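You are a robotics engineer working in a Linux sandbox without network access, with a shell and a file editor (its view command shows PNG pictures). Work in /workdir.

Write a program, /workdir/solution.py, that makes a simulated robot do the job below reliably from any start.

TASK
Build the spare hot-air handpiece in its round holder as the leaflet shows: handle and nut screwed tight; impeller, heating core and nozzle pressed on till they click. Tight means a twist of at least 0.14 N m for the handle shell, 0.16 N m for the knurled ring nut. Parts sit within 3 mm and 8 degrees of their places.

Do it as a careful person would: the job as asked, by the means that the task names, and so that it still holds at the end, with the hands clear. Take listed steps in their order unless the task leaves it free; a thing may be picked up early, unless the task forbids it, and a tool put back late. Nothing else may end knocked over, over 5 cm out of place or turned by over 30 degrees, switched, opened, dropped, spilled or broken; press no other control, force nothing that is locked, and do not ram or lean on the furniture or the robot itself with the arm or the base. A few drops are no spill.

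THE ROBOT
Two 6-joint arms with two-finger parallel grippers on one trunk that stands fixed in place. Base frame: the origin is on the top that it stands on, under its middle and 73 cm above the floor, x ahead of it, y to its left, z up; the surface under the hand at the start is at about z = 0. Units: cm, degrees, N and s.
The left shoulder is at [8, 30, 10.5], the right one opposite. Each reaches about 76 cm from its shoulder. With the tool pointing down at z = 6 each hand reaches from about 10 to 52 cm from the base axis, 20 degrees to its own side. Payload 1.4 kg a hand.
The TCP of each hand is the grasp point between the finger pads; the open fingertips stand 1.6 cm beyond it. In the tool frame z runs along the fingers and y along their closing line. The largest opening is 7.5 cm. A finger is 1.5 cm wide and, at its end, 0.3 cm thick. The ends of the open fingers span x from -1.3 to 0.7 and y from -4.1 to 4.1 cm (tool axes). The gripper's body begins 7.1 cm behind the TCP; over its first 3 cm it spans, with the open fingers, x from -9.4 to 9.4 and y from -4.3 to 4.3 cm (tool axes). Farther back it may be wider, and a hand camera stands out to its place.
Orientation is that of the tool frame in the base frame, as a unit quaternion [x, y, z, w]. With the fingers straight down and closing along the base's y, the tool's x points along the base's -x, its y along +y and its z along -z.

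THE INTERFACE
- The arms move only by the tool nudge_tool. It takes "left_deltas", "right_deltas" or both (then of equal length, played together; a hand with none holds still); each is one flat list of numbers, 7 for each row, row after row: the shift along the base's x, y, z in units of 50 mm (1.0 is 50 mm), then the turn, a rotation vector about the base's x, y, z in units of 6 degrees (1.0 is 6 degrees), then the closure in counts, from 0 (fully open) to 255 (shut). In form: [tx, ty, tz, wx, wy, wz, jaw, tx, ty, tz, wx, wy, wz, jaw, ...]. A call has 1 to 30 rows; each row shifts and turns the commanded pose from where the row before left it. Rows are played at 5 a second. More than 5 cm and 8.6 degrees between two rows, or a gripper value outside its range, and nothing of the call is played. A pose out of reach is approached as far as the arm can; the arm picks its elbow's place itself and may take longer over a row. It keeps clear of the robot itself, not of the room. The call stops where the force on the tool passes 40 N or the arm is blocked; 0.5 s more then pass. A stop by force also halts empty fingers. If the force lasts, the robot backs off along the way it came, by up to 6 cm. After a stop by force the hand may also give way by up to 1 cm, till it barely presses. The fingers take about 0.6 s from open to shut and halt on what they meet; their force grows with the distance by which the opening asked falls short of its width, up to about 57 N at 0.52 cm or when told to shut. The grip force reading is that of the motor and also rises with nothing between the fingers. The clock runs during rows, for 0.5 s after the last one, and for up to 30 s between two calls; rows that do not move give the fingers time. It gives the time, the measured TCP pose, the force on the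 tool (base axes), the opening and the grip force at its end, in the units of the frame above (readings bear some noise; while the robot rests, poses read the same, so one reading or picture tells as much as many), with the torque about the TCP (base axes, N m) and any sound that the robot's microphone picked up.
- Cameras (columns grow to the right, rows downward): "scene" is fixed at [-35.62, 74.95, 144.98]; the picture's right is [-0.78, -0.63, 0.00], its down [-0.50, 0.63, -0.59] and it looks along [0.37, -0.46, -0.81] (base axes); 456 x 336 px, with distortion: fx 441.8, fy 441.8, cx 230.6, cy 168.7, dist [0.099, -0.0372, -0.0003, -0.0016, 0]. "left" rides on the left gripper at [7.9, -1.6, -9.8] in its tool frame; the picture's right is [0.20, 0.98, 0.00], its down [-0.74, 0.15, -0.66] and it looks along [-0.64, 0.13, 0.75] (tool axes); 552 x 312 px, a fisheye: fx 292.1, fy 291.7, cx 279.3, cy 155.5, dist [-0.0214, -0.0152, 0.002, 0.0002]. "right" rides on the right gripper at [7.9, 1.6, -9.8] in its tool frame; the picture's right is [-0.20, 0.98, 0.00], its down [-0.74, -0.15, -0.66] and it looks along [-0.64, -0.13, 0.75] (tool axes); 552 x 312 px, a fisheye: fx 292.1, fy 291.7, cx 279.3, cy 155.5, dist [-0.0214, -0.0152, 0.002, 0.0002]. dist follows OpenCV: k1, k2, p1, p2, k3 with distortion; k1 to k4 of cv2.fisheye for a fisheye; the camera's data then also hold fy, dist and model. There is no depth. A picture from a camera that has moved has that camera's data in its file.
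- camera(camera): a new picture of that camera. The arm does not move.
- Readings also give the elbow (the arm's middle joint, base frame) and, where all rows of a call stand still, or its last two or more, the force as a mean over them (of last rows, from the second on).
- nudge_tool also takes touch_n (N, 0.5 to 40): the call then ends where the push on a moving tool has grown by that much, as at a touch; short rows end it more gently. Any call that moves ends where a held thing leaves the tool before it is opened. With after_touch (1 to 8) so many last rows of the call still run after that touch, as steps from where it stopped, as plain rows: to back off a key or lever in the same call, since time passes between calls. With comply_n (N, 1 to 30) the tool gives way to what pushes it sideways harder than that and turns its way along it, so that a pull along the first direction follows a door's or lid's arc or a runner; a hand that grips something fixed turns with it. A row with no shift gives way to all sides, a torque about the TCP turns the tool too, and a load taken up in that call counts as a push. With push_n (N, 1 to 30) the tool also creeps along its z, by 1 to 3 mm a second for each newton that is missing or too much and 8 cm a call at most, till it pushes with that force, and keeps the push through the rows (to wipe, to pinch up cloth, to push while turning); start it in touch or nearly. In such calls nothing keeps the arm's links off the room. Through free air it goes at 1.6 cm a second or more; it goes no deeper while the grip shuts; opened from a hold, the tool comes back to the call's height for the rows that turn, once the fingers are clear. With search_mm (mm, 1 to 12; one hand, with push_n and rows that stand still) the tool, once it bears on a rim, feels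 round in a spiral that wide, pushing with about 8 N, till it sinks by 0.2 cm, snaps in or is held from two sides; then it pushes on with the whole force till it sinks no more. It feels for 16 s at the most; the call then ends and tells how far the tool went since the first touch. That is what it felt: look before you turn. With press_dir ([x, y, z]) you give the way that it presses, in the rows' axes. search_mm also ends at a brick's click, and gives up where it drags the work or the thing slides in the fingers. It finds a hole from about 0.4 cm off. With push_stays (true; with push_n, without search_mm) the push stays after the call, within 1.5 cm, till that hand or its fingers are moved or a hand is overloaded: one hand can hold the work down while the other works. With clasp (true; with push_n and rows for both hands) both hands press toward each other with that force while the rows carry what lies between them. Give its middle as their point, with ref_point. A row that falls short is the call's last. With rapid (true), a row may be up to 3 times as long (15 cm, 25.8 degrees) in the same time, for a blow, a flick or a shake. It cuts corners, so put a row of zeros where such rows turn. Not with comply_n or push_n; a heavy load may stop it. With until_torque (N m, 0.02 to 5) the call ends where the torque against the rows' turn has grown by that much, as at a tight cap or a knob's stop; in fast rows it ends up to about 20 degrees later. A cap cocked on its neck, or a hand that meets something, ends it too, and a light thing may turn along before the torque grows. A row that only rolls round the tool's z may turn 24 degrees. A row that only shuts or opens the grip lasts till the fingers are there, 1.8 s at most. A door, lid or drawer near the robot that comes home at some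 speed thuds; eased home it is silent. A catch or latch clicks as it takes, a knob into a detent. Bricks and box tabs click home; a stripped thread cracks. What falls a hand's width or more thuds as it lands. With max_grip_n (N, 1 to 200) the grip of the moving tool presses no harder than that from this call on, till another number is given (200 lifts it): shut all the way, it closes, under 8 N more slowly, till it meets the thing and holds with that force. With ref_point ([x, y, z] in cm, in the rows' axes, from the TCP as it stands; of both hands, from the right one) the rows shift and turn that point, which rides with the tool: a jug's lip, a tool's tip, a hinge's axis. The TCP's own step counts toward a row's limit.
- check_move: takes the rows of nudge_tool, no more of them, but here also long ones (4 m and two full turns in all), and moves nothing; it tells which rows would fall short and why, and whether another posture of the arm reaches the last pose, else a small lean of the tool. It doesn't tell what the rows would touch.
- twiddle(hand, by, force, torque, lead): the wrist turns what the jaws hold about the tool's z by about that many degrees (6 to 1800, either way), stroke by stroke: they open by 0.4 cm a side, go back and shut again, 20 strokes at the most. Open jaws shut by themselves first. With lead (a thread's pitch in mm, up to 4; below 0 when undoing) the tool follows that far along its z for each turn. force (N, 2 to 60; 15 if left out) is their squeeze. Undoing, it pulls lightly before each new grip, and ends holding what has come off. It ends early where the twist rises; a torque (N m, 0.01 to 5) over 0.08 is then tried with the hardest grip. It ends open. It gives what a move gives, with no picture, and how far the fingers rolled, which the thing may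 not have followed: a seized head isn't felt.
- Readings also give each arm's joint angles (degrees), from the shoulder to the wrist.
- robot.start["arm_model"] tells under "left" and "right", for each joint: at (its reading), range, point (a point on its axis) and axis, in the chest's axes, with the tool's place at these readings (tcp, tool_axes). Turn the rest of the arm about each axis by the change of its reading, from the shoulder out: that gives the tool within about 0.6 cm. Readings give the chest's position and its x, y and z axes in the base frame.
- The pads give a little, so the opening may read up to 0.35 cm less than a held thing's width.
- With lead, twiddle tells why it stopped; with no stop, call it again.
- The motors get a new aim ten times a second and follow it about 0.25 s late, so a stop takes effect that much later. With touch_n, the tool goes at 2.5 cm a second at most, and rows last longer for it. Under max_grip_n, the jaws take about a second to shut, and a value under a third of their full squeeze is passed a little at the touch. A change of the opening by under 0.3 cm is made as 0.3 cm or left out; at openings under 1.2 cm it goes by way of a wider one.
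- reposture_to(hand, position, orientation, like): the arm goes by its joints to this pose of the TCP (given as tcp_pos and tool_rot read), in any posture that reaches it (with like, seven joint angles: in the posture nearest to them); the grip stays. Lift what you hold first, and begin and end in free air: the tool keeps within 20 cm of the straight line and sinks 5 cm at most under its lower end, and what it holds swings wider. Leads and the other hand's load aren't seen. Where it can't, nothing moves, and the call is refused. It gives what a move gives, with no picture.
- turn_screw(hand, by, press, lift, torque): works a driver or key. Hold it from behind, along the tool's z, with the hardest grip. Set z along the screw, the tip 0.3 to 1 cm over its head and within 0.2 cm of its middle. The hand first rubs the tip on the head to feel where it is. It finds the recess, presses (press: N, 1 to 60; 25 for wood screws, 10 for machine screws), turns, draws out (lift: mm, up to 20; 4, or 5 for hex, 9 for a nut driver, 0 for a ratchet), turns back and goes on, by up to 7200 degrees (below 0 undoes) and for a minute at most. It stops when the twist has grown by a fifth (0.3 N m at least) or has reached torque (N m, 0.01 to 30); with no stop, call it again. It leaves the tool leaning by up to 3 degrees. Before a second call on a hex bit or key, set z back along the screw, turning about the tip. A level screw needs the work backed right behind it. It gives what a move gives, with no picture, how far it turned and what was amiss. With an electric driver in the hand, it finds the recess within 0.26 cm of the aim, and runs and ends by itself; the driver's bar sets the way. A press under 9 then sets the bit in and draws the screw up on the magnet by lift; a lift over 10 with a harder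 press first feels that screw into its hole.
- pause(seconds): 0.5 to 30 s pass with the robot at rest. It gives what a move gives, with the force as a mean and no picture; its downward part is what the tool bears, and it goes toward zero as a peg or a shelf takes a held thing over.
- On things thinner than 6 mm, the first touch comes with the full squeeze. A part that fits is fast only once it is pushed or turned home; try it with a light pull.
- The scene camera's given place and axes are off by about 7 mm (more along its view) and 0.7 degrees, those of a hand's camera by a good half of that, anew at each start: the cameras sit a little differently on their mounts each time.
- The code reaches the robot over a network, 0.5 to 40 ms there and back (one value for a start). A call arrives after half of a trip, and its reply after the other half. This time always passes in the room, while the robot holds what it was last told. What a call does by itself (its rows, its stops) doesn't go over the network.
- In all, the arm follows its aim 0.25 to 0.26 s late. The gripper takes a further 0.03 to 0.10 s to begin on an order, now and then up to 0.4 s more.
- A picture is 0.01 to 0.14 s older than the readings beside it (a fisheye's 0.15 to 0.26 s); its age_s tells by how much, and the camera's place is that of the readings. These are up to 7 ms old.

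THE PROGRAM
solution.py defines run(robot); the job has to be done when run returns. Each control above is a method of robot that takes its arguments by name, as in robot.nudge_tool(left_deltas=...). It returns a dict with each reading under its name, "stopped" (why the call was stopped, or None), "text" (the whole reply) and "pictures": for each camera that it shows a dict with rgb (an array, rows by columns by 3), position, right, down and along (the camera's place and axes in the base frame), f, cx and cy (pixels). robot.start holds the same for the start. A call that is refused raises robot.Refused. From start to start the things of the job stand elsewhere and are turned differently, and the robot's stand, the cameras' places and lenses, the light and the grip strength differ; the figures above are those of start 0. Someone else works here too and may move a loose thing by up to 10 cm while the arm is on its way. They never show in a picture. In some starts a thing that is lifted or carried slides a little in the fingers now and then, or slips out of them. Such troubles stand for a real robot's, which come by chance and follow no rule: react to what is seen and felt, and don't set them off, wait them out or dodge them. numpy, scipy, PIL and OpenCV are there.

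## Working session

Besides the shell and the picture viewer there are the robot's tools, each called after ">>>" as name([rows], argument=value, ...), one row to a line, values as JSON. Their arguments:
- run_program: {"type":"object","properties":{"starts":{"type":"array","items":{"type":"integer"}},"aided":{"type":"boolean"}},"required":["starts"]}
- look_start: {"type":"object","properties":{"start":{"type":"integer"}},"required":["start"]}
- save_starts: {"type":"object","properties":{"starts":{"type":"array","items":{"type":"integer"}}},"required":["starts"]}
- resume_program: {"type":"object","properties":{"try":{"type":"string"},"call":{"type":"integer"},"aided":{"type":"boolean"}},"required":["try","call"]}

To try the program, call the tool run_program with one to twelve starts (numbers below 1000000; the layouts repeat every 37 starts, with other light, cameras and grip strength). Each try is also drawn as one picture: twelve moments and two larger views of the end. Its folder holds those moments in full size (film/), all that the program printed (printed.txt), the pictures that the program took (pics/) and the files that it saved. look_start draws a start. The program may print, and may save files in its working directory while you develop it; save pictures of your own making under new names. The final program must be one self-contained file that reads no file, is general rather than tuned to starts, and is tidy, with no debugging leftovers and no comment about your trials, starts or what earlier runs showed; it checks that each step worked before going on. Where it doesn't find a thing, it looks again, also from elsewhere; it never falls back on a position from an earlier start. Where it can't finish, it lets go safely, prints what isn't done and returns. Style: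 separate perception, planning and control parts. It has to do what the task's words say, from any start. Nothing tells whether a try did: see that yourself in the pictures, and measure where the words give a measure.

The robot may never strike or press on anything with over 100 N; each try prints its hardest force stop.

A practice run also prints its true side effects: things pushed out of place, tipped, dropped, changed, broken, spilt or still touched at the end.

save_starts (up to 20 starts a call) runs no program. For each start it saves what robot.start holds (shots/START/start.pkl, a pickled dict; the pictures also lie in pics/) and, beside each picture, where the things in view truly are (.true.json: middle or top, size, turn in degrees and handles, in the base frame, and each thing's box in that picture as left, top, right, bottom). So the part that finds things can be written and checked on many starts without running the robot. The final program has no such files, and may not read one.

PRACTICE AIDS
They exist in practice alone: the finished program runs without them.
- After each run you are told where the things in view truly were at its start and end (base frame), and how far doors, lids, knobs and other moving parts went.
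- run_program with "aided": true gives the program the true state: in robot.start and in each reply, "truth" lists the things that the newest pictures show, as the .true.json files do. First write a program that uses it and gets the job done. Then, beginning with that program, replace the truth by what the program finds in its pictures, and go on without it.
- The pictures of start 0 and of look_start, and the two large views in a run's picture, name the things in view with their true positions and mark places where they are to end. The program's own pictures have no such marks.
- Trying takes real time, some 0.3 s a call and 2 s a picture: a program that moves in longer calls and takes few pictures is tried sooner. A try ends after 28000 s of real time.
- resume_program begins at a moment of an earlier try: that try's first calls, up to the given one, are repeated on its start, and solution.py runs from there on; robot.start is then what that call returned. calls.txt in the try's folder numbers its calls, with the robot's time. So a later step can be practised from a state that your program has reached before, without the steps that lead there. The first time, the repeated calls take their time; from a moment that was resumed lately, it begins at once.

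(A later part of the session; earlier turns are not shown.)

```bash
cd /workdir; sed -n 290,540p src/f_job.py; cat dev/aid.py dev/full.py dev/mk.py dev/sv.py
```

```text
        """Slides the held part home; where it lands on an edge, lifts it, looks again and tries a little to the side."""
        height = min(step.mouth, arm.load[2, 3])
        for peck in PECKS:
            guide = shifted(self.measure(arm, step), peck)
            self.hover(arm, step, guide, height + 0.25, 0.04)
            self.descend(arm, step, guide, step.rest + (early or -0.3))
            height = arm.load[2, 3]
            if height < step.rest + early + 0.25:
                return
            self.hover(arm, step, guide, height + 0.4, 0.1)
        raise Setback(f"the {step.name} does not slide home")

    def regrip(self, arm, body, grip, distance):
        """Puts the open fingers round a part on the stack. Gives its pose as the arm's readings would have it."""
        picture = self.approach(arm, body.pose @ grip, open_gap(body.name, 0.55), distance)
        holder, *stack = self.world.built.values()
        register(picture, [holder] + stack)
        adjust([picture], stack, [holder], (2, 1.5, 1), play=2)
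        self.note("take", body.name, picture, body, np.zeros(6), 0.0)  #DEV
        seen = arm.tool @ inverse(picture.tool) @ make_pose(body.foot, swing(body.axis, EZ) @ body.pose[:3, :3])
        self.close_in(arm, seen @ grip)
        return seen

    def reach_for(self, step):
        """Puts the open fingers round the step's part on the stack, with a stiff arm. Gives the arm and the part's pose."""
        body = self.world.built[step.name]
        cost, side, grip = plan_press(self.world, self.rig.calibrations, body)
        self.note("PRESS", cost, side, (body.pose @ grip)[:3, 2])  #DEV
        if not np.isfinite(cost):
            raise Setback(f"no hand can reach the {step.name} on the stack")
        return self.arms[side], self.regrip(self.arms[side], body, grip, 3.5)

    def press(self, arm, step):
        """Presses the part between the fingers straight down, harder and harder. Tells whether it clicked."""
        self.pinch(arm, step.name, PRESSING_GRIP)
        arm.tare()
        start = arm.tool
        for _ in range(HARDEST_PRESS // 3):
            sunk = start[2, 3] - arm.tool[2, 3]
            if self.rig.clicked or sunk > step.rest - step.seat + 1.5:
                break
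            drift = arm.calibration.solve(shifted(start, -sunk * EZ)) - arm.calibration.solve(arm.tool)
            if arm.play([arm.motors + 0.7 * drift] * 2, rests=2, lead=arm.lead + arm.lead_for(3))["stopped"]:
                break
            self.note("   press", twist_between(start, arm.tool), arm.push, arm.force)  #DEV
        arm.relax()
        return self.rig.clicked

    def stroke(self, arm, centre, angle):
        """Turns the hand clockwise round the stack, pressing lightly if it grips. Gives the twist that it ends with."""
        arm.tare()
        arm.circle(centre, -angle, rests=3, lead=arm.lead + arm.lead_for(2 * (arm.jaw == 255)))
        twist = arm.torque[2]
        self.note("   stroke", arm.torque, arm.force, arm.gap, arm.tool[2, 3])  #DEV
        arm.relax()
        return twist

    def screw(self, step):
        """Turns a part clockwise, stroke by stroke, until the pads slip on it. Gives the arm."""
        body = self.world.built[step.name]
        cost, side, grips = plan_strokes(self.world, self.rig.calibrations, body)
        self.note("STROKES", cost, side, len(grips), (body.pose @ grips[0])[:3, 2])  #DEV
        if not np.isfinite(cost):
            raise Setback(f"no hand can turn the {step.name}")
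        arm, span, tight = self.arms[side], (len(grips) - 1) * 15 * DEG, 0
        seen = self.regrip(arm, body, grips[0], BACK_OFF)
        idle, travel = self.stroke(arm, seen[:3, 3], span), max(seen[2, 3] - step.seat, 0)
        for count in range(int(4 * 2 * np.pi / span)):
            start = shifted(seen, -min(0.2 * count * span / (2 * np.pi), travel, 0.3) * EZ) @ grips[0]
            arm.circle(seen[:3, 3], wrap(azimuth(start[:3, 1]) - azimuth(arm.tool[:3, 1])))
            arm.settle(start, 0.1)
            self.pinch(arm, step.name, SCREWING_GRIP)
            tight = (tight + 1) * (self.stroke(arm, seen[:3, 3], span) - idle > TIGHT_TORQUE)
            if tight == 2:
                self.let_go(arm, step.name)
                return arm
            arm.open_to(open_gap(step.name, 0.55))
        raise Setback(f"the {step.name} does not come tight")


class Job(Worker):
    """The steps of the leaflet in their order, each one checked, and tried in other ways until it has worked."""

    def __init__(self, robot):
        super().__init__(robot)
        self.generator, self.done = np.random.default_rng(0), []

    def run(self):
        try:
            self.survey()
            for step in STEPS:
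                self.do(step)
                self.done.append(step.name)
                self.note("done", step)  #DEV
        except (Setback, self.rig.robot.Refused) as setback:
            print(f"Stopped, as {setback}. Not done:", ", ".join(step.name for step in STEPS[len(self.done):]))
        for arm in self.arms.values():
            with contextlib.suppress(Setback, self.rig.robot.Refused):
                self.free_hand(arm)
            with contextlib.suppress(Setback, self.rig.robot.Refused):
                self.park(arm)

    def do(self, step):
        self.rig.clicked = False
        for attempt in range(ATTEMPTS):
            try:
                if attempt:
                    self.recover()
                if step.name == "handle" and step.name not in self.world.built:
                    self.make_room(step)
                if step.name not in self.world.built:
                    self.put_on(step, self.generator if attempt > 1 else None)
                return self.finish(step)
            except Setback as setback:
                print(f"Trying again, as {setback}.")
                self.note("SETBACK", setback)  #DEV
        raise Setback(f"the {step.name} could not be fitted")

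    def free_hand(self, arm):
        """Sets down what a hand holds, or opens it and takes it back from whatever it has met."""
        off_axis = np.inf if arm.held is None else np.linalg.norm((arm.load[:3, 3] - self.world.built["holder"].foot)[:2])
        if arm.slipped:
            name, arm.held, step = arm.held.name, None, STEPS[len(self.done)]
            if name == step.name and off_axis < 1:
                self.world.build(step, step.rest)
            else:
                self.lose(name, arm.load[:3, 3])
        if arm.held is not None:
            if off_axis < 2:
                arm.slide(shifted(arm.tool, max(self.world.top + HOVER - arm.load[2, 3], 0) * EZ), 0.6)
            poses = plan_set_down(self.world, arm.calibration, arm.held.name, arm.grip)
            if len(poses) == 0:
                raise Setback(f"there is no place for the {arm.held.name}")
            self.set_down(arm, poses[:4] @ arm.grip)
        elif arm.engaged:
            self.withdraw(arm, arm.opening, 3.5)

    def recover(self):
        """Frees the hands after a setback, and finds out where the parts are."""
        for arm in self.arms.values():
            self.free_hand(arm)
        for name in [name for name, place in self.missing.items() if place is not None]:
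            if name in self.missing:
                self.look_for(name)

    def shift_aside(self, name):
        plan = Transfers(self.world, self.rig.calibrations, name).aside()
        self.note("ASIDE", name, plan.cost)  #DEV
        if np.isfinite(plan.cost):
            self.set_down(self.take(name, plan), (plan.goal @ plan.grip)[None])

    def make_room(self, step):
        """Moves those parts away from the holder that no hand could take once the stack has grown."""
        for later in STEPS[STEPS.index(step) + 1:]:
            body = self.world.loose.get(later.name)
            if body is not None and np.linalg.norm(body.middle - self.world.built["holder"].foot) < 13:
                if Transfers(world_at(self.world, later), self.rig.calibrations, later.name).to_stack(later).cost > 2 * RELAY_COST + 4:
                    self.shift_aside(later.name)

    def put_on(self, step, generator):
        """Takes the step's part, by way of the bench if it needs another grip, and slides it on its guide."""
        if step.name in self.missing:
            self.look_for(step.name)
        for _ in range(4):
            if step.name in self.missing:
                raise Setback(f"the {step.name} was not found")
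            plan = Transfers(self.world, self.rig.calibrations, step.name, generator).to_stack(step)
            self.note("PLAN", step.name, plan)  #DEV
            if not np.isfinite(plan.cost):
                self.clear_round(step.name)
            elif plan.early is None:
                self.set_down(self.take(step.name, plan), (plan.goal @ plan.grip)[None])
            else:
                arm = self.take(step.name, plan)
                return self.slide_on(arm, step, self.bring(arm, step, plan))
        raise Setback(f"there is no way to bring the {step.name} to the stack")

    def clear_round(self, name):
        """Moves a part that is hemmed in, or else one of its nearest neighbours."""
        place = self.world.loose[name].middle
        for body in sorted(self.world.loose.values(), key=lambda body: body.distance(place))[:3]:
            self.shift_aside(body.name)
            if self.world.loose[body.name] is not body:
                return

    def slide_on(self, arm, step, early):
        """Lowers the held part to its rest, presses it home if this grip allows, and lets go."""
        for _ in range(3):
            self.lower(arm, step, early)
            if step.finish != "click" or early or stays_put(step) and press_cost(arm.calibration, arm.tool) > REGRIP_COST + 1:
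                break
            if self.press(arm, step) or stays_put(step):
                break
            arm.slide(shifted(arm.tool, (step.mouth + 0.6 - arm.load[2, 3]) * EZ), 0.6)
        else:
            raise Setback(f"the {step.name} did not click")
        self.world.build(step, step.seat if self.rig.clicked else step.rest)
        self.let_go(arm, step.name)

    def height_on_stack(self, step, expected):
        """How high the step's part sits. If the cameras do not confirm what is expected, one looks from elsewhere."""
        pictures = [self.rig.picture(arm) for arm in self.arms.values()]
        for again in (False, True):
            part = self.world.build(step, expected)
            if again:
                pictures = self.look_at(part.middle, FROM_THE_SIDE, 3) or pictures
            worth = find_on_stack(pictures, part, [body for body in self.world.built.values() if body is not part],
                                  np.arange(step.seat - 0.3, step.mouth + 0.3, 0.05))
            self.note("HEIGHT", step.name, pictures, part, expected, worth)  #DEV
            if worth > 0.33 and abs(part.foot[2] - expected) < HEIGHT_TOLERANCE:
                return self.world.build(step, expected).foot[2]
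        if not worth > 0.22:
            self.lose(step.name, self.world.built.pop(step.name).middle)
            raise Setback(f"the {step.name} is not on the stack")
        return part.foot[2]

    def finish(self, step):
        """Checks that the part has come to its rest, then presses or screws it home, and checks that too."""
        clicked = step.finish == "click" and self.rig.clicked
        if self.height_on_stack(step, step.seat if clicked else step.rest) > step.rest + HEIGHT_TOLERANCE and not clicked:
            arm, seen = self.reach_for(step)
            self.pinch(arm, step.name, GRIP_FORCE[step.name])
            self.hold(arm, self.world.built.pop(step.name), inverse(arm.tool) @ seen)
            self.watch(arm, [arm.tool, self.aim(arm, step, seen, step.rest)], seen[:3, 3])
            self.slide_on(arm, step, self.release_height(arm, step, 0))
            raise Setback(f"the {step.name} had stuck")
        if step.finish == "click" and not clicked:
            arm, _ = self.reach_for(step)
            clicked = self.press(arm, step)
            self.let_go(arm, step.name, 3.5)
            if not clicked:
                raise Setback(f"the {step.name} did not click")
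        elif step.finish == "screw":
            arm = self.screw(step)
            self.watch(arm, [arm.tool], self.world.built[step.name].foot)
            if self.height_on_stack(step, step.seat) > step.seat + HEIGHT_TOLERANCE:
                raise Setback(f"the {step.name} is not home")
        self.world.build(step, step.seat)


def run(robot):
    Job(robot).run()

import pickle, time, traceback
np.set_printoptions(precision=2,suppress=True,linewidth=250)
#LIB
T0=time.time()
LOG=open('log.txt','w')
def log(*a):
    print(*a,file=LOG,flush=True)
def fmt(x):
    if isinstance(x,np.ndarray) and x.shape==(6,): return str((x*np.r_[[10]*3,[1/DEG]*3]).round(1))
    if isinstance(x,float): return '%.2f'%x
    return str(x)
class Spy:
    def __init__(s,robot): s.r=robot; s.start=robot.start; s.Refused=robot.Refused; s.truth={}; s.n=0; s.job=None; s.last=robot.start; s.when={}; s.upd(robot.start)
    def upd(s,r):
        for t in r.get('truth') or []:
            n=SHORT.get(t['name'],t['name']); o=s.truth.get(n); s.truth[n]=t
            if s.job and o and n in SHAPES and n in s.job.world.loose:
                d=np.subtract(t['centre'],o['centre'])
                if np.linalg.norm(d)>0.35 and np.linalg.norm(s.job.world.loose[n].middle-t['centre'])>0.35+(n=='drum'): log('%d t=%.0f TRUTH-MOVED'%(s.n,s.last['t']),n,o['centre'],'->',t['centre'],'tilt',o['tilt'],t['tilt'],'last seen call',s.when.get(n))
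            s.when[n]=s.n
        if r.get('truth') is not None: s.seen=[SHORT.get(t['name']) for t in r['truth']]
        elif not hasattr(s,'seen'): s.seen=[]
    def __getattr__(s,k):
        def f(**kw):
            r=getattr(s.r,k)(**kw); s.n+=1; s.upd(r)
            if k!='camera':
                s.last=r
                extra=[l for l in r['text'].split('\n') if not l.startswith(('t:','left_','right_','chest','left joints allow','right joints allow','stops so far')) and l.strip()]
                if extra or r['stopped']: log('   [call %d t=%.0f]'%(s.n,r['t']),{a:b for a,b in kw.items() if 'deltas' not in a},'STOP' if r['stopped'] else '','|',' / '.join(extra)[:300])
            return r
        return f
def pack(p):
    return dict(rgb=cv2.imencode('.png',p.rgb)[1],focal=p.focal,centre=p.centre,lens=p.lens,q=p.q,play=p.play,gap=p.gap,side=p.calibration.side,other=p.other_arm[1:])
def snapshot(job,name,**more):
    st=dict(loose={n:b.pose for n,b in job.world.loose.items()},built={n:b.pose for n,b in job.world.built.items()},
      arms={s:(a.calibration.values,a.jaw,a.slack,a.held and a.held.name,a.grip,a.engaged,a.opening,a.q) for s,a in job.arms.items()},fix=[(f.pose,f.half) for f in job.furniture],
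      missing=job.missing,done=job.done,clicked=bool(job.rig.clicked),call=job.rig.robot.n,model=job.rig.robot.start['arm_model'],chest=job.rig.robot.start['chest position'],truth=job.rig.robot.truth,**more)
    pickle.dump(st,open('s%04d_%s.pkl'%(job.rig.robot.n,name),'wb'))
def note(self,kind,*w):
    try: note2(self,kind,*w)
    except Exception: log('note failed',traceback.format_exc())
def note2(self,kind,*w):
    spy=self.rig.robot; spy.job=self
    def tr(b):
        t=spy.truth.get(b.name)
        if t is None: return '%s z %.2f tilt %.1f'%(b.name,b.foot[2],angle_between(b.axis,EZ)/DEG)
        T=truth_pose(t); m=T[:3,3]+T[:3,2]*b.shape.height/2
        return '%s z %.2f tilt %.1f/%s err %s%s'%(b.name,b.foot[2],angle_between(b.axis,EZ)/DEG,t['tilt'],((b.middle-m)*10).round(1),' yaw %.0f'%(wrap(azimuth(b.pose[:3,0])-azimuth(T[:3,0]))/DEG) if b.name=='drum' else '')
    head='%d t=%.0f w=%.0f %s'%(spy.n,spy.last['t'],time.time()-T0,kind)
    if kind=='take':
        n,p,b,tw,worth=w; log(head,tr(b),'moved',fmt(tw),'worth %.2f'%worth)
        cv2.imwrite('v%04d_take_%s.jpg'%(spy.n,n),draw(p,[b],around=b.middle,half=b.shape.reach*1.5,size=400))
        snapshot(self,'take_'+n,pics=[pack(p)],body=(n,b.pose))
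    elif kind in('gone','found'):
        b,ps=w; log(head,tr(b),b.middle)
        cv2.imwrite('v%04d_%s_%s.jpg'%(spy.n,kind,b.name),np.hstack([draw(p,[b],around=b.middle,half=b.shape.reach*2.5,size=300) for p in best_views(ps,b,4)]))
        snapshot(self,kind+'_'+b.name,pics=[pack(p) for p in ps],body=(b.name,b.pose))
    elif kind in('measure','HEIGHT'):
        n,ps,b=w[:3]; g=w[3] if kind=='measure' else b.parent
        log(head,tr(b),'| rel',(to_local(g.pose,b.foot)*10)[:2].round(1),'sup',np.array([[o.support() if o.count else -1 for x in (b,g) for o in [Outline(p,x,[b]+list(self.world.built.values()))]] for p in ps]).ravel(),'play',(np.array([np.linalg.norm(p.play[3:]) for p in ps])/DEG).round(1),*(['exp %.2f worth %.2f'%w[3:]] if kind=='HEIGHT' else []))
        B=[b]+[x for x in self.world.built.values() if x is not b]
        cv2.imwrite('v%04d_%s_%s.jpg'%(spy.n,kind[:4],n),np.hstack([draw(p,bb,around=b.foot,half=4.5,size=360) for p in ps[:2] for bb in (B,[])]))
        snapshot(self,kind[:4]+'_'+n,pics=[pack(p) for p in ps],body=(n,b.pose))
    elif kind=='survey':
        log(head,'holder',self.world.built['holder'].foot,'missing',list(self.missing),'furniture',len(self.furniture)); log('   ',' | '.join(tr(b) for b in self.world.loose.values()))
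        snapshot(self,'survey',pics=[pack(p) for p in w[0]])
    elif kind=='PLAN':
        n,p=w
        log(head,n,'cost %.1f'%p.cost,p.side,*([] if p.side is None else ['early',p.early,'skew %.0f'%(p.skew/DEG),'from',self.world.loose[n].middle.round(0),'tool',(self.world.loose[n].pose@p.grip)[:3,2],'->',(p.goal@p.grip)[:3,2],'to',p.goal[:3,3].round(0)]))
    elif kind=='done':
        log(head,w[0].name); snapshot(self,'done_'+w[0].name)
    elif kind=='SETBACK':
        log(head,w[0],'@',[f.name for f in traceback.extract_tb(w[0].__traceback__)][1:]); snapshot(self,'setback')
    else: log(head,*[fmt(x) for x in w])
Scout.note=note
def load_state(job,st):
    job.world.loose={n:on_bench(Body(n,np.array(p)),0.25) for n,p in st['loose'].items()}
    job.world.built={}
    for n,p in st['built'].items():
        b=Body(n,np.array(p))
        if n=='holder': job.world.built[n]=on_bench(b)
        else: job.world.build([s for s in STEPS if s.name==n][0],b.foot[2])
    job.furniture=[Block(np.array(p),h) for p,h in st['fix']]; job.world.fixtures=job.furniture+neighbours(job.world)
    job.missing={n:None if p is None else np.array(p) for n,p in st['missing'].items()}; job.done=list(st['done']); job.rig.clicked=st['clicked']
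    for s,(v,jaw,slack,held,grip,engaged,opening,q) in st['arms'].items():
        a=job.arms[s]; a.calibration.values=np.array(v); a.jaw=jaw; a.slack=np.array(slack); a.engaged=engaged; a.opening=opening
        if held: a.grip=np.array(grip); a.held=Body(held,a.tool@inverse(a.grip))
def run(robot):
    job=Job(Spy(robot))
    try:
        if STATE:
            load_state(job,STATE); job.survey=lambda: job.recover()
            do=job.do; done=list(job.done); job.done=[]
            job.do=lambda step: None if step.name in done else do(step)
        job.run()
    except Exception:
        log('CRASH',traceback.format_exc()); snapshot(job,'crash')
    log('END',job.done[-1:],len(job.done),'t=%.0f w=%.0f'%(job.rig.robot.last['t'],time.time()-T0))
# usage: mk.py main.py [state.pkl]  -> builds solution.py for development
import sys,glob,pickle,numpy as np
src=''.join(open(f).read() for f in sorted(glob.glob('/workdir/src/[a-f]_*.py')))
lib=open('/workdir/dev/lib.py').read(); lib=lib[lib.index('LONG='):lib.index('def include')]
aid=open('/workdir/dev/aid.py').read().replace('#LIB',lib)
def plain(x):
    if isinstance(x,np.ndarray): return x.tolist()
    if isinstance(x,dict): return {k:plain(v) for k,v in x.items()}
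    if isinstance(x,(list,tuple)): return [plain(v) for v in x]
    if isinstance(x,np.generic): return x.item()
    return x
st='STATE=%r\n'%(plain({k:v for k,v in pickle.load(open(sys.argv[2],'rb')).items() if k not in('pics','model','truth')}) if len(sys.argv)>2 else None)
open('/workdir/solution.py','w').write(src+aid+st+open(sys.argv[1]).read())
def load_survey(k):
    f=sorted(glob.glob('/workdir/runs/*_start%d/sv.pkl'%k))[-1]; S=pickle.load(open(f,'rb'))
    cal={s:Calibration(Chain(S['model'][s],np.array([0,0,S['chest'][2]])),s) for s in SIDES}
    pics=[];T={}
    for d in S['D']:
        p=dict(d['pic']); p['rgb']=cv2.imdecode(p['rgb'],1); o=SIDES[d['side']=='left']
        pics.append(Picture(p,cal[d['side']],d['gap'],d['slack'],(cal[o],*d['other'])))
        T.update({t['name']:t for t in d['truth']})
    return cal,pics,T
KS=[0,1,2,3,4,5,7,8,10,12,14,16]
def true_bodies(T):
    B=[Body(SHORT[n],truth_pose(t)).expect([.04,.04,.01 if t['tilt']<45 else .05],(0.01 if t['tilt']<45 else 0.5)*DEG) for n,t in T.items() if n in SHORT]
    c=T['scrap tray']['centre']
    return B+[Body('holder',make_pose((c[0]+6.5,c[1]+40.5,0),about(2,np.pi))).expect([.3,.3,.01],.01*DEG,2*DEG)]
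def load_ref(k):
    cal,pics,T=load_survey(k); v,pl,poses=pickle.load(open('/workdir/dev/ref%d.pkl'%k,'rb'))
    for s in SIDES: cal[s].values=v[s]
    for p,x in zip(pics,pl): p.play=x; p.refresh()
    return cal,pics,{n:Body(n,p) for n,p in poses.items()}
def cal_error(pics,ref,B):
    """per picture: error (cm) of where the parts seem to be, and after removing the common rigid part"""
    A=[];Bp=[]
    for p,r in zip(pics,ref):
        X=np.array([b.middle for b in B.values()]); u=r.project(X); ok=r.contains(u)&(np.linalg.norm(X-r.eye,axis=1)<45)
        for x,uu in zip(X[ok],u[ok]): A.append(p.on_level(uu,x[2])); Bp.append(x)
    A,Bp=np.array(A),np.array(Bp); M=np.c_[Bp[:,:2],np.ones(len(A))]; fit=M@np.linalg.lstsq(M,A[:,:2],rcond=None)[0]
    e=np.linalg.norm(A[:,:2]-fit,axis=1)
    return 'abs %.2f rel med %.2f p90 %.2f max %.2f'%(np.linalg.norm(A-Bp,axis=1).mean(),np.median(e),np.percentile(e,90),e.max())
def load_snap(f):
    st=pickle.load(open(sorted(glob.glob(f))[0],'rb'))
    cal={s:Calibration(Chain(st['model'][s],np.array([0,0,st['chest'][2]])),s) for s in SIDES}
    for s in SIDES: cal[s].values=st['arms'][s][0]
    pics=[]
    for d in st.get('pics',[]):
        p=Picture.__new__(Picture); p.calibration=cal[d['side']]; p.gap=d['gap']; p.other_arm=(cal[SIDES[d['side']=='left']],*d['other']); p.rgb=cv2.imdecode(d['rgb'],1)
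        p.smooth=cv2.GaussianBlur(p.rgb.astype(np.float32),(0,0),0.6); p.focal,p.centre,p.lens,p.q,p.play=d['focal'],d['centre'],d['lens'],d['q'],d['play']; p.refresh(); pics.append(p)
    W=World(); W.loose={n:on_bench(Body(n,p),0.2) for n,p in st['loose'].items()}
    for n,p in st['built'].items():
        if n=='holder': W.built[n]=on_bench(Body(n,p))
        else: W.build([s for s in STEPS if s.name==n][0],p[2,3]).pose=p
    W.fixtures=[Block(p,h) for p,h in st['fix']]+neighbours(W)
    return st,cal,pics,W
```

```bash
cd /workdir; cat src/b_perception.py
```

```text
# ======================================================================================================================
# Perception: pictures, the fit of outlines to their edges, and the arms' calibration
# ======================================================================================================================

class Calibration:
    """How an arm's true pose follows from its readings.

    The values: six joint offsets, a shift and a tilt of the base, the camera's seat, and four joints' sag per cm of lever.
    """

    USUAL = np.r_[np.zeros(10), -0.9 * DEG, np.zeros(6), np.array([0.005, 0.01, 0.035, 0.07]) * DEG]
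    SPREAD = np.r_[np.full(6, 2.5 * DEG), np.full(3, 1.0), np.full(2, 0.7 * DEG), np.full(3, 0.3), np.full(3, 0.3 * DEG),
                   np.array([0.01, 0.015, 0.015, 0.04]) * DEG]
    HAND_MASS = np.array([-3.0, 0, -10])

    def __init__(self, chain, side):
        self.chain, self.side, self.values = chain, side, self.USUAL.copy()

    @property
    def footing(self):
        tilt = turn(np.r_[self.values[9:11], 0])
        return make_pose(self.chain.base - tilt @ self.chain.base + self.values[6:9], tilt)

    @property
    def mount(self):
        return nudged(CAMERA_MOUNT[self.side], self.values[11:17])

    def offsets(self, q):
        return self.values[:6] + np.r_[0, self.values[17:], 0] * self.chain.levers(q, self.HAND_MASS)

    def frames(self, q):
        return self.footing @ self.chain.frames(q + self.offsets(q))

    def tool(self, q):
        return self.frames(q)[..., 6, :, :]

    def solve(self, pose):
        """The joint readings at which the tool truly has this pose."""
        q = self.chain.solve(inverse(self.footing) @ pose)
        return q - self.offsets(q - self.offsets(q))

    def jacobian(self, q, point):
        """The twist about a point that rides with the camera, for a change of each of the values."""
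        frames = self.frames(q)
        axes = np.vstack([Chain.axes_of(frames), np.eye(3)[:2]])
        pivots = np.vstack([frames[:6, :3, 3], frames[[0, 0], :3, 3]])
        jacobian = np.zeros((6, len(self.values)))
        jacobian[:, [0, 1, 2, 3, 4, 5, 9, 10]] = np.vstack([np.cross(axes, point - pivots).T, axes.T])
        jacobian[:3, 6:9] = np.eye(3)
        jacobian[:3, 11:14] = jacobian[3:, 14:17] = frames[6, :3, :3]
        jacobian[:, 17:] = jacobian[:, 1:5] * self.chain.levers(q, self.HAND_MASS)[1:5]
        return jacobian


class Body:
    """A thing with its estimated pose, the pose it is expected in, and how far off that may be."""

    def __init__(self, name, pose):
        self.name, self.shape, self.pose, self.doubt = name, SHAPES[name], pose, 0.1
        self.expect(0.1, 0.1 * DEG)

    @property
    def axis(self):
        return self.pose[:3, 2]

    @property
    def foot(self):
        return self.pose[:3, 3]

    @property
    def middle(self):
        return self.at(self.shape.height / 2)

    @property
    def bounds(self):
        extent = self.shape.span * np.sqrt(np.maximum(1 - self.axis ** 2, 0)) + self.shape.height / 2 * np.abs(self.axis)
        return self.middle - extent, self.middle + extent

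    def at(self, height):
        return self.foot + self.axis * height

    def expect(self, shift, tilt, spin=1e-3, axes=np.eye(3), pivot=None, parent=None):
        """Sets the prior: spreads of the pivot's shift and of the tilt along these axes, and of the spin.

        With a parent (another body, or the picture of the hand that holds it) the expected pose rides with that.
        """
        self.parent, self.expected = parent, self.pose if parent is None else inverse(parent.pose) @ self.pose
        lever = np.zeros(3) if pivot is None else pivot - self.foot
        rows = np.zeros((7, 6))
        rows[:3] = np.hstack([axes.T, np.cross(lever, axes.T)]) / np.reshape(shift, (-1, 1))
        rows[3:6, 3:] = axes.T @ (np.eye(3) - np.outer(self.axis, self.axis)) / np.reshape(tilt, (-1, 1))
        rows[6, 3:] = self.axis / spin
        self.stiffness = rows.T @ rows
        return self

    def add_prior(self, normal):
        terms, expected = [(self, np.eye(6))], self.expected
        if self.parent is not None:
            expected, carried = self.parent.pose @ expected, np.eye(6)
            carried[:3, 3:] = np.cross(self.foot - self.parent.pose[:3, 3], np.eye(3))
            terms.append((self.parent, -carried))
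        normal.add(terms, twist_between(self.pose, expected), self.stiffness)

    def distance(self, points):
        return self.shape.distance(to_local(self.pose, points))


class Picture:
    """A hand camera's picture, with the arm's readings at that moment, and the other arm's (calibration, joints, opening)."""

    PLAY = np.r_[np.full(3, 0.05), np.full(3, 0.12 * DEG)]

    def __init__(self, data, calibration, gap, slack, other_arm):
        self.calibration, self.gap, self.other_arm = calibration, gap, other_arm
        self.rgb = data["rgb"]
        self.smooth = cv2.GaussianBlur(self.rgb.astype(np.float32), (0, 0), 0.6)
        self.focal, self.centre = np.array([data["f"], data["fy"]]), np.array([data["cx"], data["cy"]])
        self.lens = np.r_[np.array(data["dist"])[::-1], 1]
        axes = Rotation.from_matrix(np.array([data["right"], data["down"], data["along"]]).T).as_matrix()
        self.q = calibration.chain.solve(make_pose(data["position"], axes) @ inverse(CAMERA_MOUNT[calibration.side])) + slack
        self.play = np.zeros(6)
        self.refresh()

    def refresh(self):
        self.pose = nudged(self.calibration.tool(self.q) @ self.calibration.mount, self.play)
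        self.tool = self.pose @ inverse(self.calibration.mount)
        self.eye = self.pose[:3, 3]

    def edges(self):
        return edge_field(self.smooth, 1.2)

    def project(self, points, camera=None):
        p = to_local(self.pose if camera is None else camera, points)
        off_axis = np.hypot(p[..., 0], p[..., 1]) + 1e-9
        angle = np.minimum(np.arctan2(off_axis, p[..., 2]), 1.4)
        return p[..., :2] * (angle * np.polyval(self.lens, angle * angle) / off_axis)[..., None] * self.focal + self.centre

    def rays(self, pixels):
        p = (pixels - self.centre) / self.focal
        bent = np.linalg.norm(p, axis=-1, keepdims=True) + 1e-9
        angle = bent
        for _ in range(6):
            angle = bent / np.polyval(self.lens, angle * angle)
        return np.concatenate([p / bent * np.sin(angle), np.cos(angle)], -1) @ self.pose[:3, :3].T

    def on_level(self, pixels, height):
        """Where the rays through these pixels meet a level plane."""
        rays = self.rays(pixels)
        return self.eye + rays * (height - self.eye[2]) / np.minimum(rays[..., 2:], -1e-3)

    def contains(self, pixels, border=3):
        size = np.array(self.rgb.shape[1::-1])
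        inside = ((pixels > border) & (pixels < size - 1 - border)).all(-1)
        return inside & (np.linalg.norm(pixels - self.centre, axis=-1) < 1.0 * self.focal[0])

    def hidden_by_arms(self, points):
        calibration, q, gap = self.other_arm
        frames = calibration.frames(q)
        links = np.vstack([link_spheres(frames), link_spheres(self.calibration.frames(self.q))]) - self.eye
        along = np.clip(unit(points - self.eye) @ links.T, 0, np.linalg.norm(points - self.eye, axis=1, keepdims=True) - 3)
        hidden = ((links ** 2).sum(1) - 2 * along * (unit(points - self.eye) @ links.T) + along ** 2 < 3.0 ** 2).any(1)
        hidden |= hand_hides(frames[6], gap, self.eye, points, 0.15, calibration.side)
        return hidden | hand_hides(self.tool, self.gap, self.eye, points, 0.08)

    def clear(self):
        """Per pixel, 1 where the picture shows the room and 0 where it shows the robot or the lens's rim."""
        pixels = np.dstack(np.meshgrid(*[np.arange(1.5, size, 4) for size in self.rgb.shape[1::-1]]))
        hidden = self.hidden_by_arms(self.eye + 45 * self.rays(pixels.reshape(-1, 2))).reshape(pixels.shape[:2])
        clear = cv2.erode((self.contains(pixels, 2) & ~hidden).astype(np.float32), np.ones((2, 2)))
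        return cv2.resize(clear, self.rgb.shape[1::-1])

    def sample(self, pixels, image=None):
        grid = np.atleast_3d(pixels if pixels.ndim == 3 else pixels[None]).astype(np.float32)
        values = cv2.remap(self.smooth if image is None else image, grid, None, cv2.INTER_LINEAR,
                           borderMode=cv2.BORDER_REPLICATE)
        return values if pixels.ndim == 3 else values[0]

    def edge_profile(self, pixels, normals, reach):
        """Steps along the normals and the contrast across them there; contrast along them counts against it."""
        steps = np.arange(-reach - 0.5, reach + 0.75, 0.5)
        along = normals[:, ::-1] * (-1, 1)
        left, middle, right = (self.sample((pixels + k * along)[:, None] + steps[:, None] * normals[:, None])
                               for k in (-1, 0, 1))
        mean = (left + middle + right) / 3
        across = np.linalg.norm(mean[:, 2:] - mean[:, :-2], axis=2)
        lengthwise = np.linalg.norm(left - right, axis=2)[:, 1:-1] / 2
        scale = np.sqrt(mean[:, 1:-1].mean(2) + 25) / 2.2
        return steps[1:-1], across, np.maximum(across - lengthwise, 0) / scale

    def match(self, pixels, normals, width):
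        """For each outline point, the distance to the likeliest edge along its normal, and that edge's worth (0 to 1)."""
        steps, across, contrast = self.edge_profile(pixels, normals, max(np.ceil(2 * width), 2))
        peak = (across[:, 1:-1] >= across[:, :-2]) & (across[:, 1:-1] > across[:, 2:])
        score = peak * (contrast / (contrast + 1.5))[:, 1:-1] * np.exp(-0.5 * (steps[1:-1] / width) ** 2)
        i, k = np.arange(len(pixels)), score.argmax(1) + 1
        a, b, c = across[i, k - 1], across[i, k], across[i, k + 1]
        distance = steps[k] + 0.5 * np.clip(0.5 * (a - c) / np.minimum(a - 2 * b + c, -1e-6), -0.5, 0.5)
        return distance, (score.max(1) > 0.01) * contrast[i, k] ** 2 / (contrast[i, k] ** 2 + 1)


def hand_hides(tool, gap, eye, points, margin, whole_side=None):
    """Whether a hand stands between the eye and the points; with a side, its wrist and camera count too."""
    pieces = [(hull, tool @ frame, grow) for frame in finger_frames(gap)
              for hull, grow in ((FINGER_TIP, margin), (FINGER_ROOT, margin + 0.08))] + [(HAND_BODY, tool, margin + 0.2)]
    if whole_side:
        pieces += [(hull, tool, margin) for hull in (HAND_WRIST, CAMERA_STALK, CAMERA_HEAD[whole_side])]
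    hidden = np.zeros(len(points), bool)
    for hull, pose, grow in pieces:
        hidden |= hull.hides(to_local(pose, eye), to_local(pose, points), grow)
    return hidden


class Outline:
    """The points of a body's outline that a picture should show."""

    def __init__(self, picture, body, others=()):
        self.picture, self.body = picture, body
        distance = np.linalg.norm(body.middle - picture.eye)
        reach = body.shape.reach / distance
        self.points = self.tangents = np.zeros((0, 3))
        self.count = self.possible = 0
        if not picture.contains(picture.project(body.middle), -reach * 330) and reach < 0.3:
            if angle_between(body.middle - picture.eye, picture.pose[:3, 2]) > 1.0 + reach:
                return
        local, tangents = body.shape.outline(to_local(body.pose, picture.eye), max(0.2, distance / 75))
        points = to_world(body.pose, local)
        seen = picture.contains(picture.project(points))
        seen[seen] = ~picture.hidden_by_arms(points[seen])
        for other in others:
            span = reach + other.shape.reach / np.linalg.norm(other.middle - picture.eye)
            if other is not body and seen.any() and angle_between(other.middle - picture.eye, body.middle - picture.eye) < span:
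                seen[seen] = ~other.shape.hides(to_local(other.pose, picture.eye), to_local(other.pose, points[seen]))
        self.points, self.tangents, self.count, self.possible = local[seen], tangents[seen], seen.sum(), len(seen)

    def place(self, pose=None):
        """The points in the base frame, their pixels, and the outline's normals in the picture."""
        pose = self.body.pose if pose is None else pose
        points = to_world(pose, self.points)
        pixels = self.picture.project(points)
        along = unit(self.picture.project(to_world(pose, self.points + 0.01 * self.tangents)) - pixels)
        return points, pixels, along[..., ::-1] * (-1, 1)

    def fit(self, poses=None, shifts=0.0):
        """How well the outline lies on edges, summed over its points, for many poses or many shifts in the picture."""
        _, pixels, normals = self.place(poses)
        return (self.picture.sample(pixels + shifts, self.picture.edges) * double_angle(normals)).sum((1, 2))

    def support(self):
        """The share of the outline that lies on edges."""
        distance, worth = self.picture.match(*self.place()[1:], 1.0)
        return float(np.mean(worth * np.exp(-(distance / 1.2) ** 2)))


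def outlines_of(pictures, bodies, others=()):
    found = (Outline(picture, body, list(bodies) + list(others)) for picture in pictures for body in bodies)
    return [outline for outline in found if outline.count >= 8]


def slopes(picture, points, pixels, normals, camera=None):
    """How far each outline point moves along its normal (pixels) for a shift of one cm along each axis."""
    return np.stack([((picture.project(points + 1e-3 * e, camera) - pixels) * normals).sum(1) for e in np.eye(3)], 1) * 1e3


def finger_outline(gap, eye):
    """Points and tangents, in tool axes, on the edges of the fingers that stand out against the background."""
    points, tangents = [], []
    for frame in finger_frames(gap):
        inward = -to_local(frame, eye)[1]
        kinds = ["outer"] + ["far"] * bool(inward > 0.6) + ["near"] * bool(inward < -0.3)
        for a, b in (np.array(edge) for kind in kinds for edge in FINGER_EDGES[kind]):
            share = np.linspace(0.1, 0.85, int(np.linalg.norm(b - a) * 3) + 1)[:, None]
            points.append(to_world(frame, a + share * (b - a)))
            tangents.append(np.tile(frame[:3, :3] @ unit(b - a), (len(share), 1)))
    return np.vstack(points), np.vstack(tangents)


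class Normal:
    """The normal equations of one least-squares step, over blocks of unknowns that belong to objects."""

    def __init__(self, blocks):
        self.slots, size = {}, 0
        for owner, length in blocks:
            self.slots[id(owner)], size = np.arange(size, size + length), size + length
        self.matrix, self.vector = np.zeros((size, size)), np.zeros(size)

    def add(self, terms, residual, weight, doubt=None):
        """Adds equations; doubt is how the residuals may all be off together, by one unknown of unit spread."""
        terms = [(self.slots[id(owner)], jacobian) for owner, jacobian in terms if id(owner) in self.slots]
        if terms:
            slots, jacobian = np.concatenate([t[0] for t in terms]), np.hstack([t[1] for t in terms])
            weighted = jacobian.T @ weight if weight.ndim == 2 else jacobian.T * weight
            if doubt is not None:
                weighted = weighted - np.outer(weighted @ doubt, weight * doubt) / (1 + weight @ doubt ** 2)
            self.matrix[np.ix_(slots, slots)] += weighted @ jacobian
            self.vector[slots] += weighted @ residual

    def solve(self):
        step = np.linalg.solve(self.matrix, self.vector)
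        return lambda owner: step[self.slots[id(owner)]]

    def covariance(self, owner):
        slots = self.slots[id(owner)]
        return np.linalg.inv(self.matrix)[np.ix_(slots, slots)]


def edge_weight(distance, worth, width):
    """The weight of an edge point; neighbours along an outline share much of their error."""
    return worth / (1 + (distance / (0.6 * width)) ** 2) / (0.7 * width) ** 2


SIZE_DOUBT = 0.015


def adjust(pictures, free, fixed=(), widths=(3, 2, 1.5, 1, 1), calibrate=False, play=1.0, others=()):
    """Moves the free bodies, the cameras within their play and, if asked, the calibrations until outlines lie on edges."""
    calibrations = list({id(p.calibration): p.calibration for p in pictures}.values()) if calibrate else []
    bodies, normal, outlines = list(free) + list(fixed), None, []
    for n, width in enumerate(widths):
        if n % 2 == 0:
            outlines = outlines_of(pictures, bodies, others)
        normal = Normal([(c, len(c.values)) for c in calibrations] + [(x, 6) for x in list(free) + list(pictures) * (play > 0)])
        for outline in outlines:
            picture, body = outline.picture, outline.body
            points, pixels, normals = outline.place()
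            distance, worth = picture.match(pixels, normals, width)
            slope = slopes(picture, points, pixels, normals)
            by_camera = -np.hstack([slope, np.cross(points - picture.eye, slope)])
            terms = [(body, np.hstack([slope, np.cross(points - body.foot, slope)])), (picture, by_camera)]
            if calibrate:
                terms.append((picture.calibration, by_camera @ picture.calibration.jacobian(picture.q, picture.eye)))
            normal.add(terms, distance, edge_weight(distance, worth, width), SIZE_DOUBT * slope @ (body.middle - picture.eye))
        for picture in pictures if calibrate else ():
            add_finger_edges(normal, picture, min(width, 2), 3 / len(pictures))
        apply_step(normal, pictures, free, calibrations, play)
    return normal


def register(picture, bodies, others=(), reach=7):
    """Turns the camera, by up to so many pixels, to where the bodies' outlines lie best on edges."""
    shifts = box_corners(*[np.arange(-reach, reach + 0.5, 0.7)] * 2, [0])[:, :2]
    outlines = outlines_of([picture], bodies, others)
    if outlines:
        fit = sum(outline.fit(shifts=shifts[:, None]) for outline in outlines) / sum(outline.count for outline in outlines)
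        across, down = shifts[(fit - 0.06 * (shifts ** 2).sum(1) / reach ** 2).argmax()] / picture.focal
        picture.play = picture.play + np.r_[0, 0, 0, picture.pose[:3, :3] @ (down, -across, 0)]
        picture.refresh()


def best_pose(pictures, body, poses, penalty=0.0, others=()):
    """Moves the body to the one of these poses in which its outline lies best on edges."""
    outlines = outlines_of(pictures, [body], others)
    if outlines:
        fit = np.mean([outline.fit(poses) / outline.count for outline in outlines], 0)
        body.pose = poses[(fit - penalty).argmax()]


def find_in_hand(pictures, part, tool, others):
    """Finds a held part where it may have slid or turned between the pads."""
    for reach, stride in ((1.2, 0.2), (0.2, 0.05)):
        pivot = part.at(to_local(part.pose, to_world(tool, 0.8 * EZ))[0, 2])
        lever = np.linalg.norm(pivot - part.middle) + part.shape.reach
        along, across, swung = box_corners(*[np.arange(-r, r + stride / 2, stride)
                                             for r in (reach, min(reach, 0.6), stride * round(reach * lever / stride / 3))]).T
        moves = make_pose(pivot + along[:, None] * part.axis + across[:, None] * np.cross(tool[:3, 1], part.axis),
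                          turn(swung[:, None] / lever * tool[:3, 1])) @ make_pose(-pivot)
        best_pose(pictures, part, moves @ part.pose, 0.05 * np.sqrt(along ** 2 + across ** 2 + (swung / 2) ** 2), others)


def add_finger_edges(normal, picture, width, share):
    mount = picture.calibration.mount
    points, tangents = finger_outline(picture.gap, mount[:3, 3])
    pixels = picture.project(points, mount)
    normals = unit(picture.project(points + 0.01 * tangents, mount) - pixels)[:, ::-1] * (-1, 1)
    distance, worth = picture.match(pixels, normals, width)
    slope = slopes(picture, points, pixels, normals, mount)
    jacobian = np.zeros((len(points), len(picture.calibration.values)))
    jacobian[:, 11:17] = -np.hstack([slope, np.cross(points - mount[:3, 3], slope)])
    normal.add([(picture.calibration, jacobian)], distance, share * edge_weight(distance, worth, width))


def apply_step(normal, pictures, free, calibrations, play):
    """Adds the priors to the normal equations, solves them and moves everything by the result."""
    for calibration in calibrations:
        normal.add([(calibration, np.eye(len(calibration.values)))], calibration.USUAL - calibration.values,
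                   calibration.SPREAD ** -2.0)
    for picture in pictures if play else ():
        normal.add([(picture, np.eye(6))], -picture.play, (play * Picture.PLAY) ** -2.0)
    for body in free:
        body.add_prior(normal)
    step = normal.solve()
    for calibration in calibrations:
        calibration.values = calibration.values + step(calibration)
    for picture in pictures:
        picture.play = picture.play + (step(picture) if play else 0)
        picture.refresh()
    for body in free:
        body.pose = nudged(body.pose, step(body))


def find_camera_seat(pictures):
    """A first value for the camera's seat on the hand: where the fingers' edges lie in all of these pictures."""
    calibration = pictures[0].calibration
    field = np.mean([edge_field(picture.smooth, 1.5) for picture in pictures], 0)
    nominal = CAMERA_MOUNT[calibration.side]
    points, tangents = finger_outline(pictures[0].gap, nominal[:3, 3])
    best = np.zeros(3)
    for span in (0.9, 0.15):
        shifts = best + box_corners(*[np.linspace(-span, span, 19)] * 3)
        pixels = pictures[0].project(points - shifts[:, None], nominal)
        along = unit(pictures[0].project(points - shifts[:, None] + 0.01 * tangents, nominal) - pixels)
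        best = shifts[(pictures[0].sample(pixels, field) * double_angle(along[..., ::-1] * (-1, 1))).sum((1, 2)).argmax()]
    calibration.values[11:14] = best
    for picture in pictures:
        picture.refresh()


def double_angle(normals):
    return np.stack([normals[..., 0] ** 2 - normals[..., 1] ** 2, 2 * normals[..., 0] * normals[..., 1]], -1)


def edge_field(image, blur):
    """Per pixel, the direction across the local edge as a doubled angle, with a length of 0 (flat) to 1 (a clear edge)."""
    gx, gy = cv2.Sobel(image, -1, 1, 0) / 8, cv2.Sobel(image, -1, 0, 1) / 8
    xx, xy, yy = (gx * gx).sum(2), (gx * gy).sum(2), (gy * gy).sum(2)
    field = np.dstack([xx - yy, 2 * xy]) / (xx + yy + 0.25 * (image.mean(2) + 25))[..., None]
    return cv2.GaussianBlur(field, (0, 0), blur) if blur else field
```

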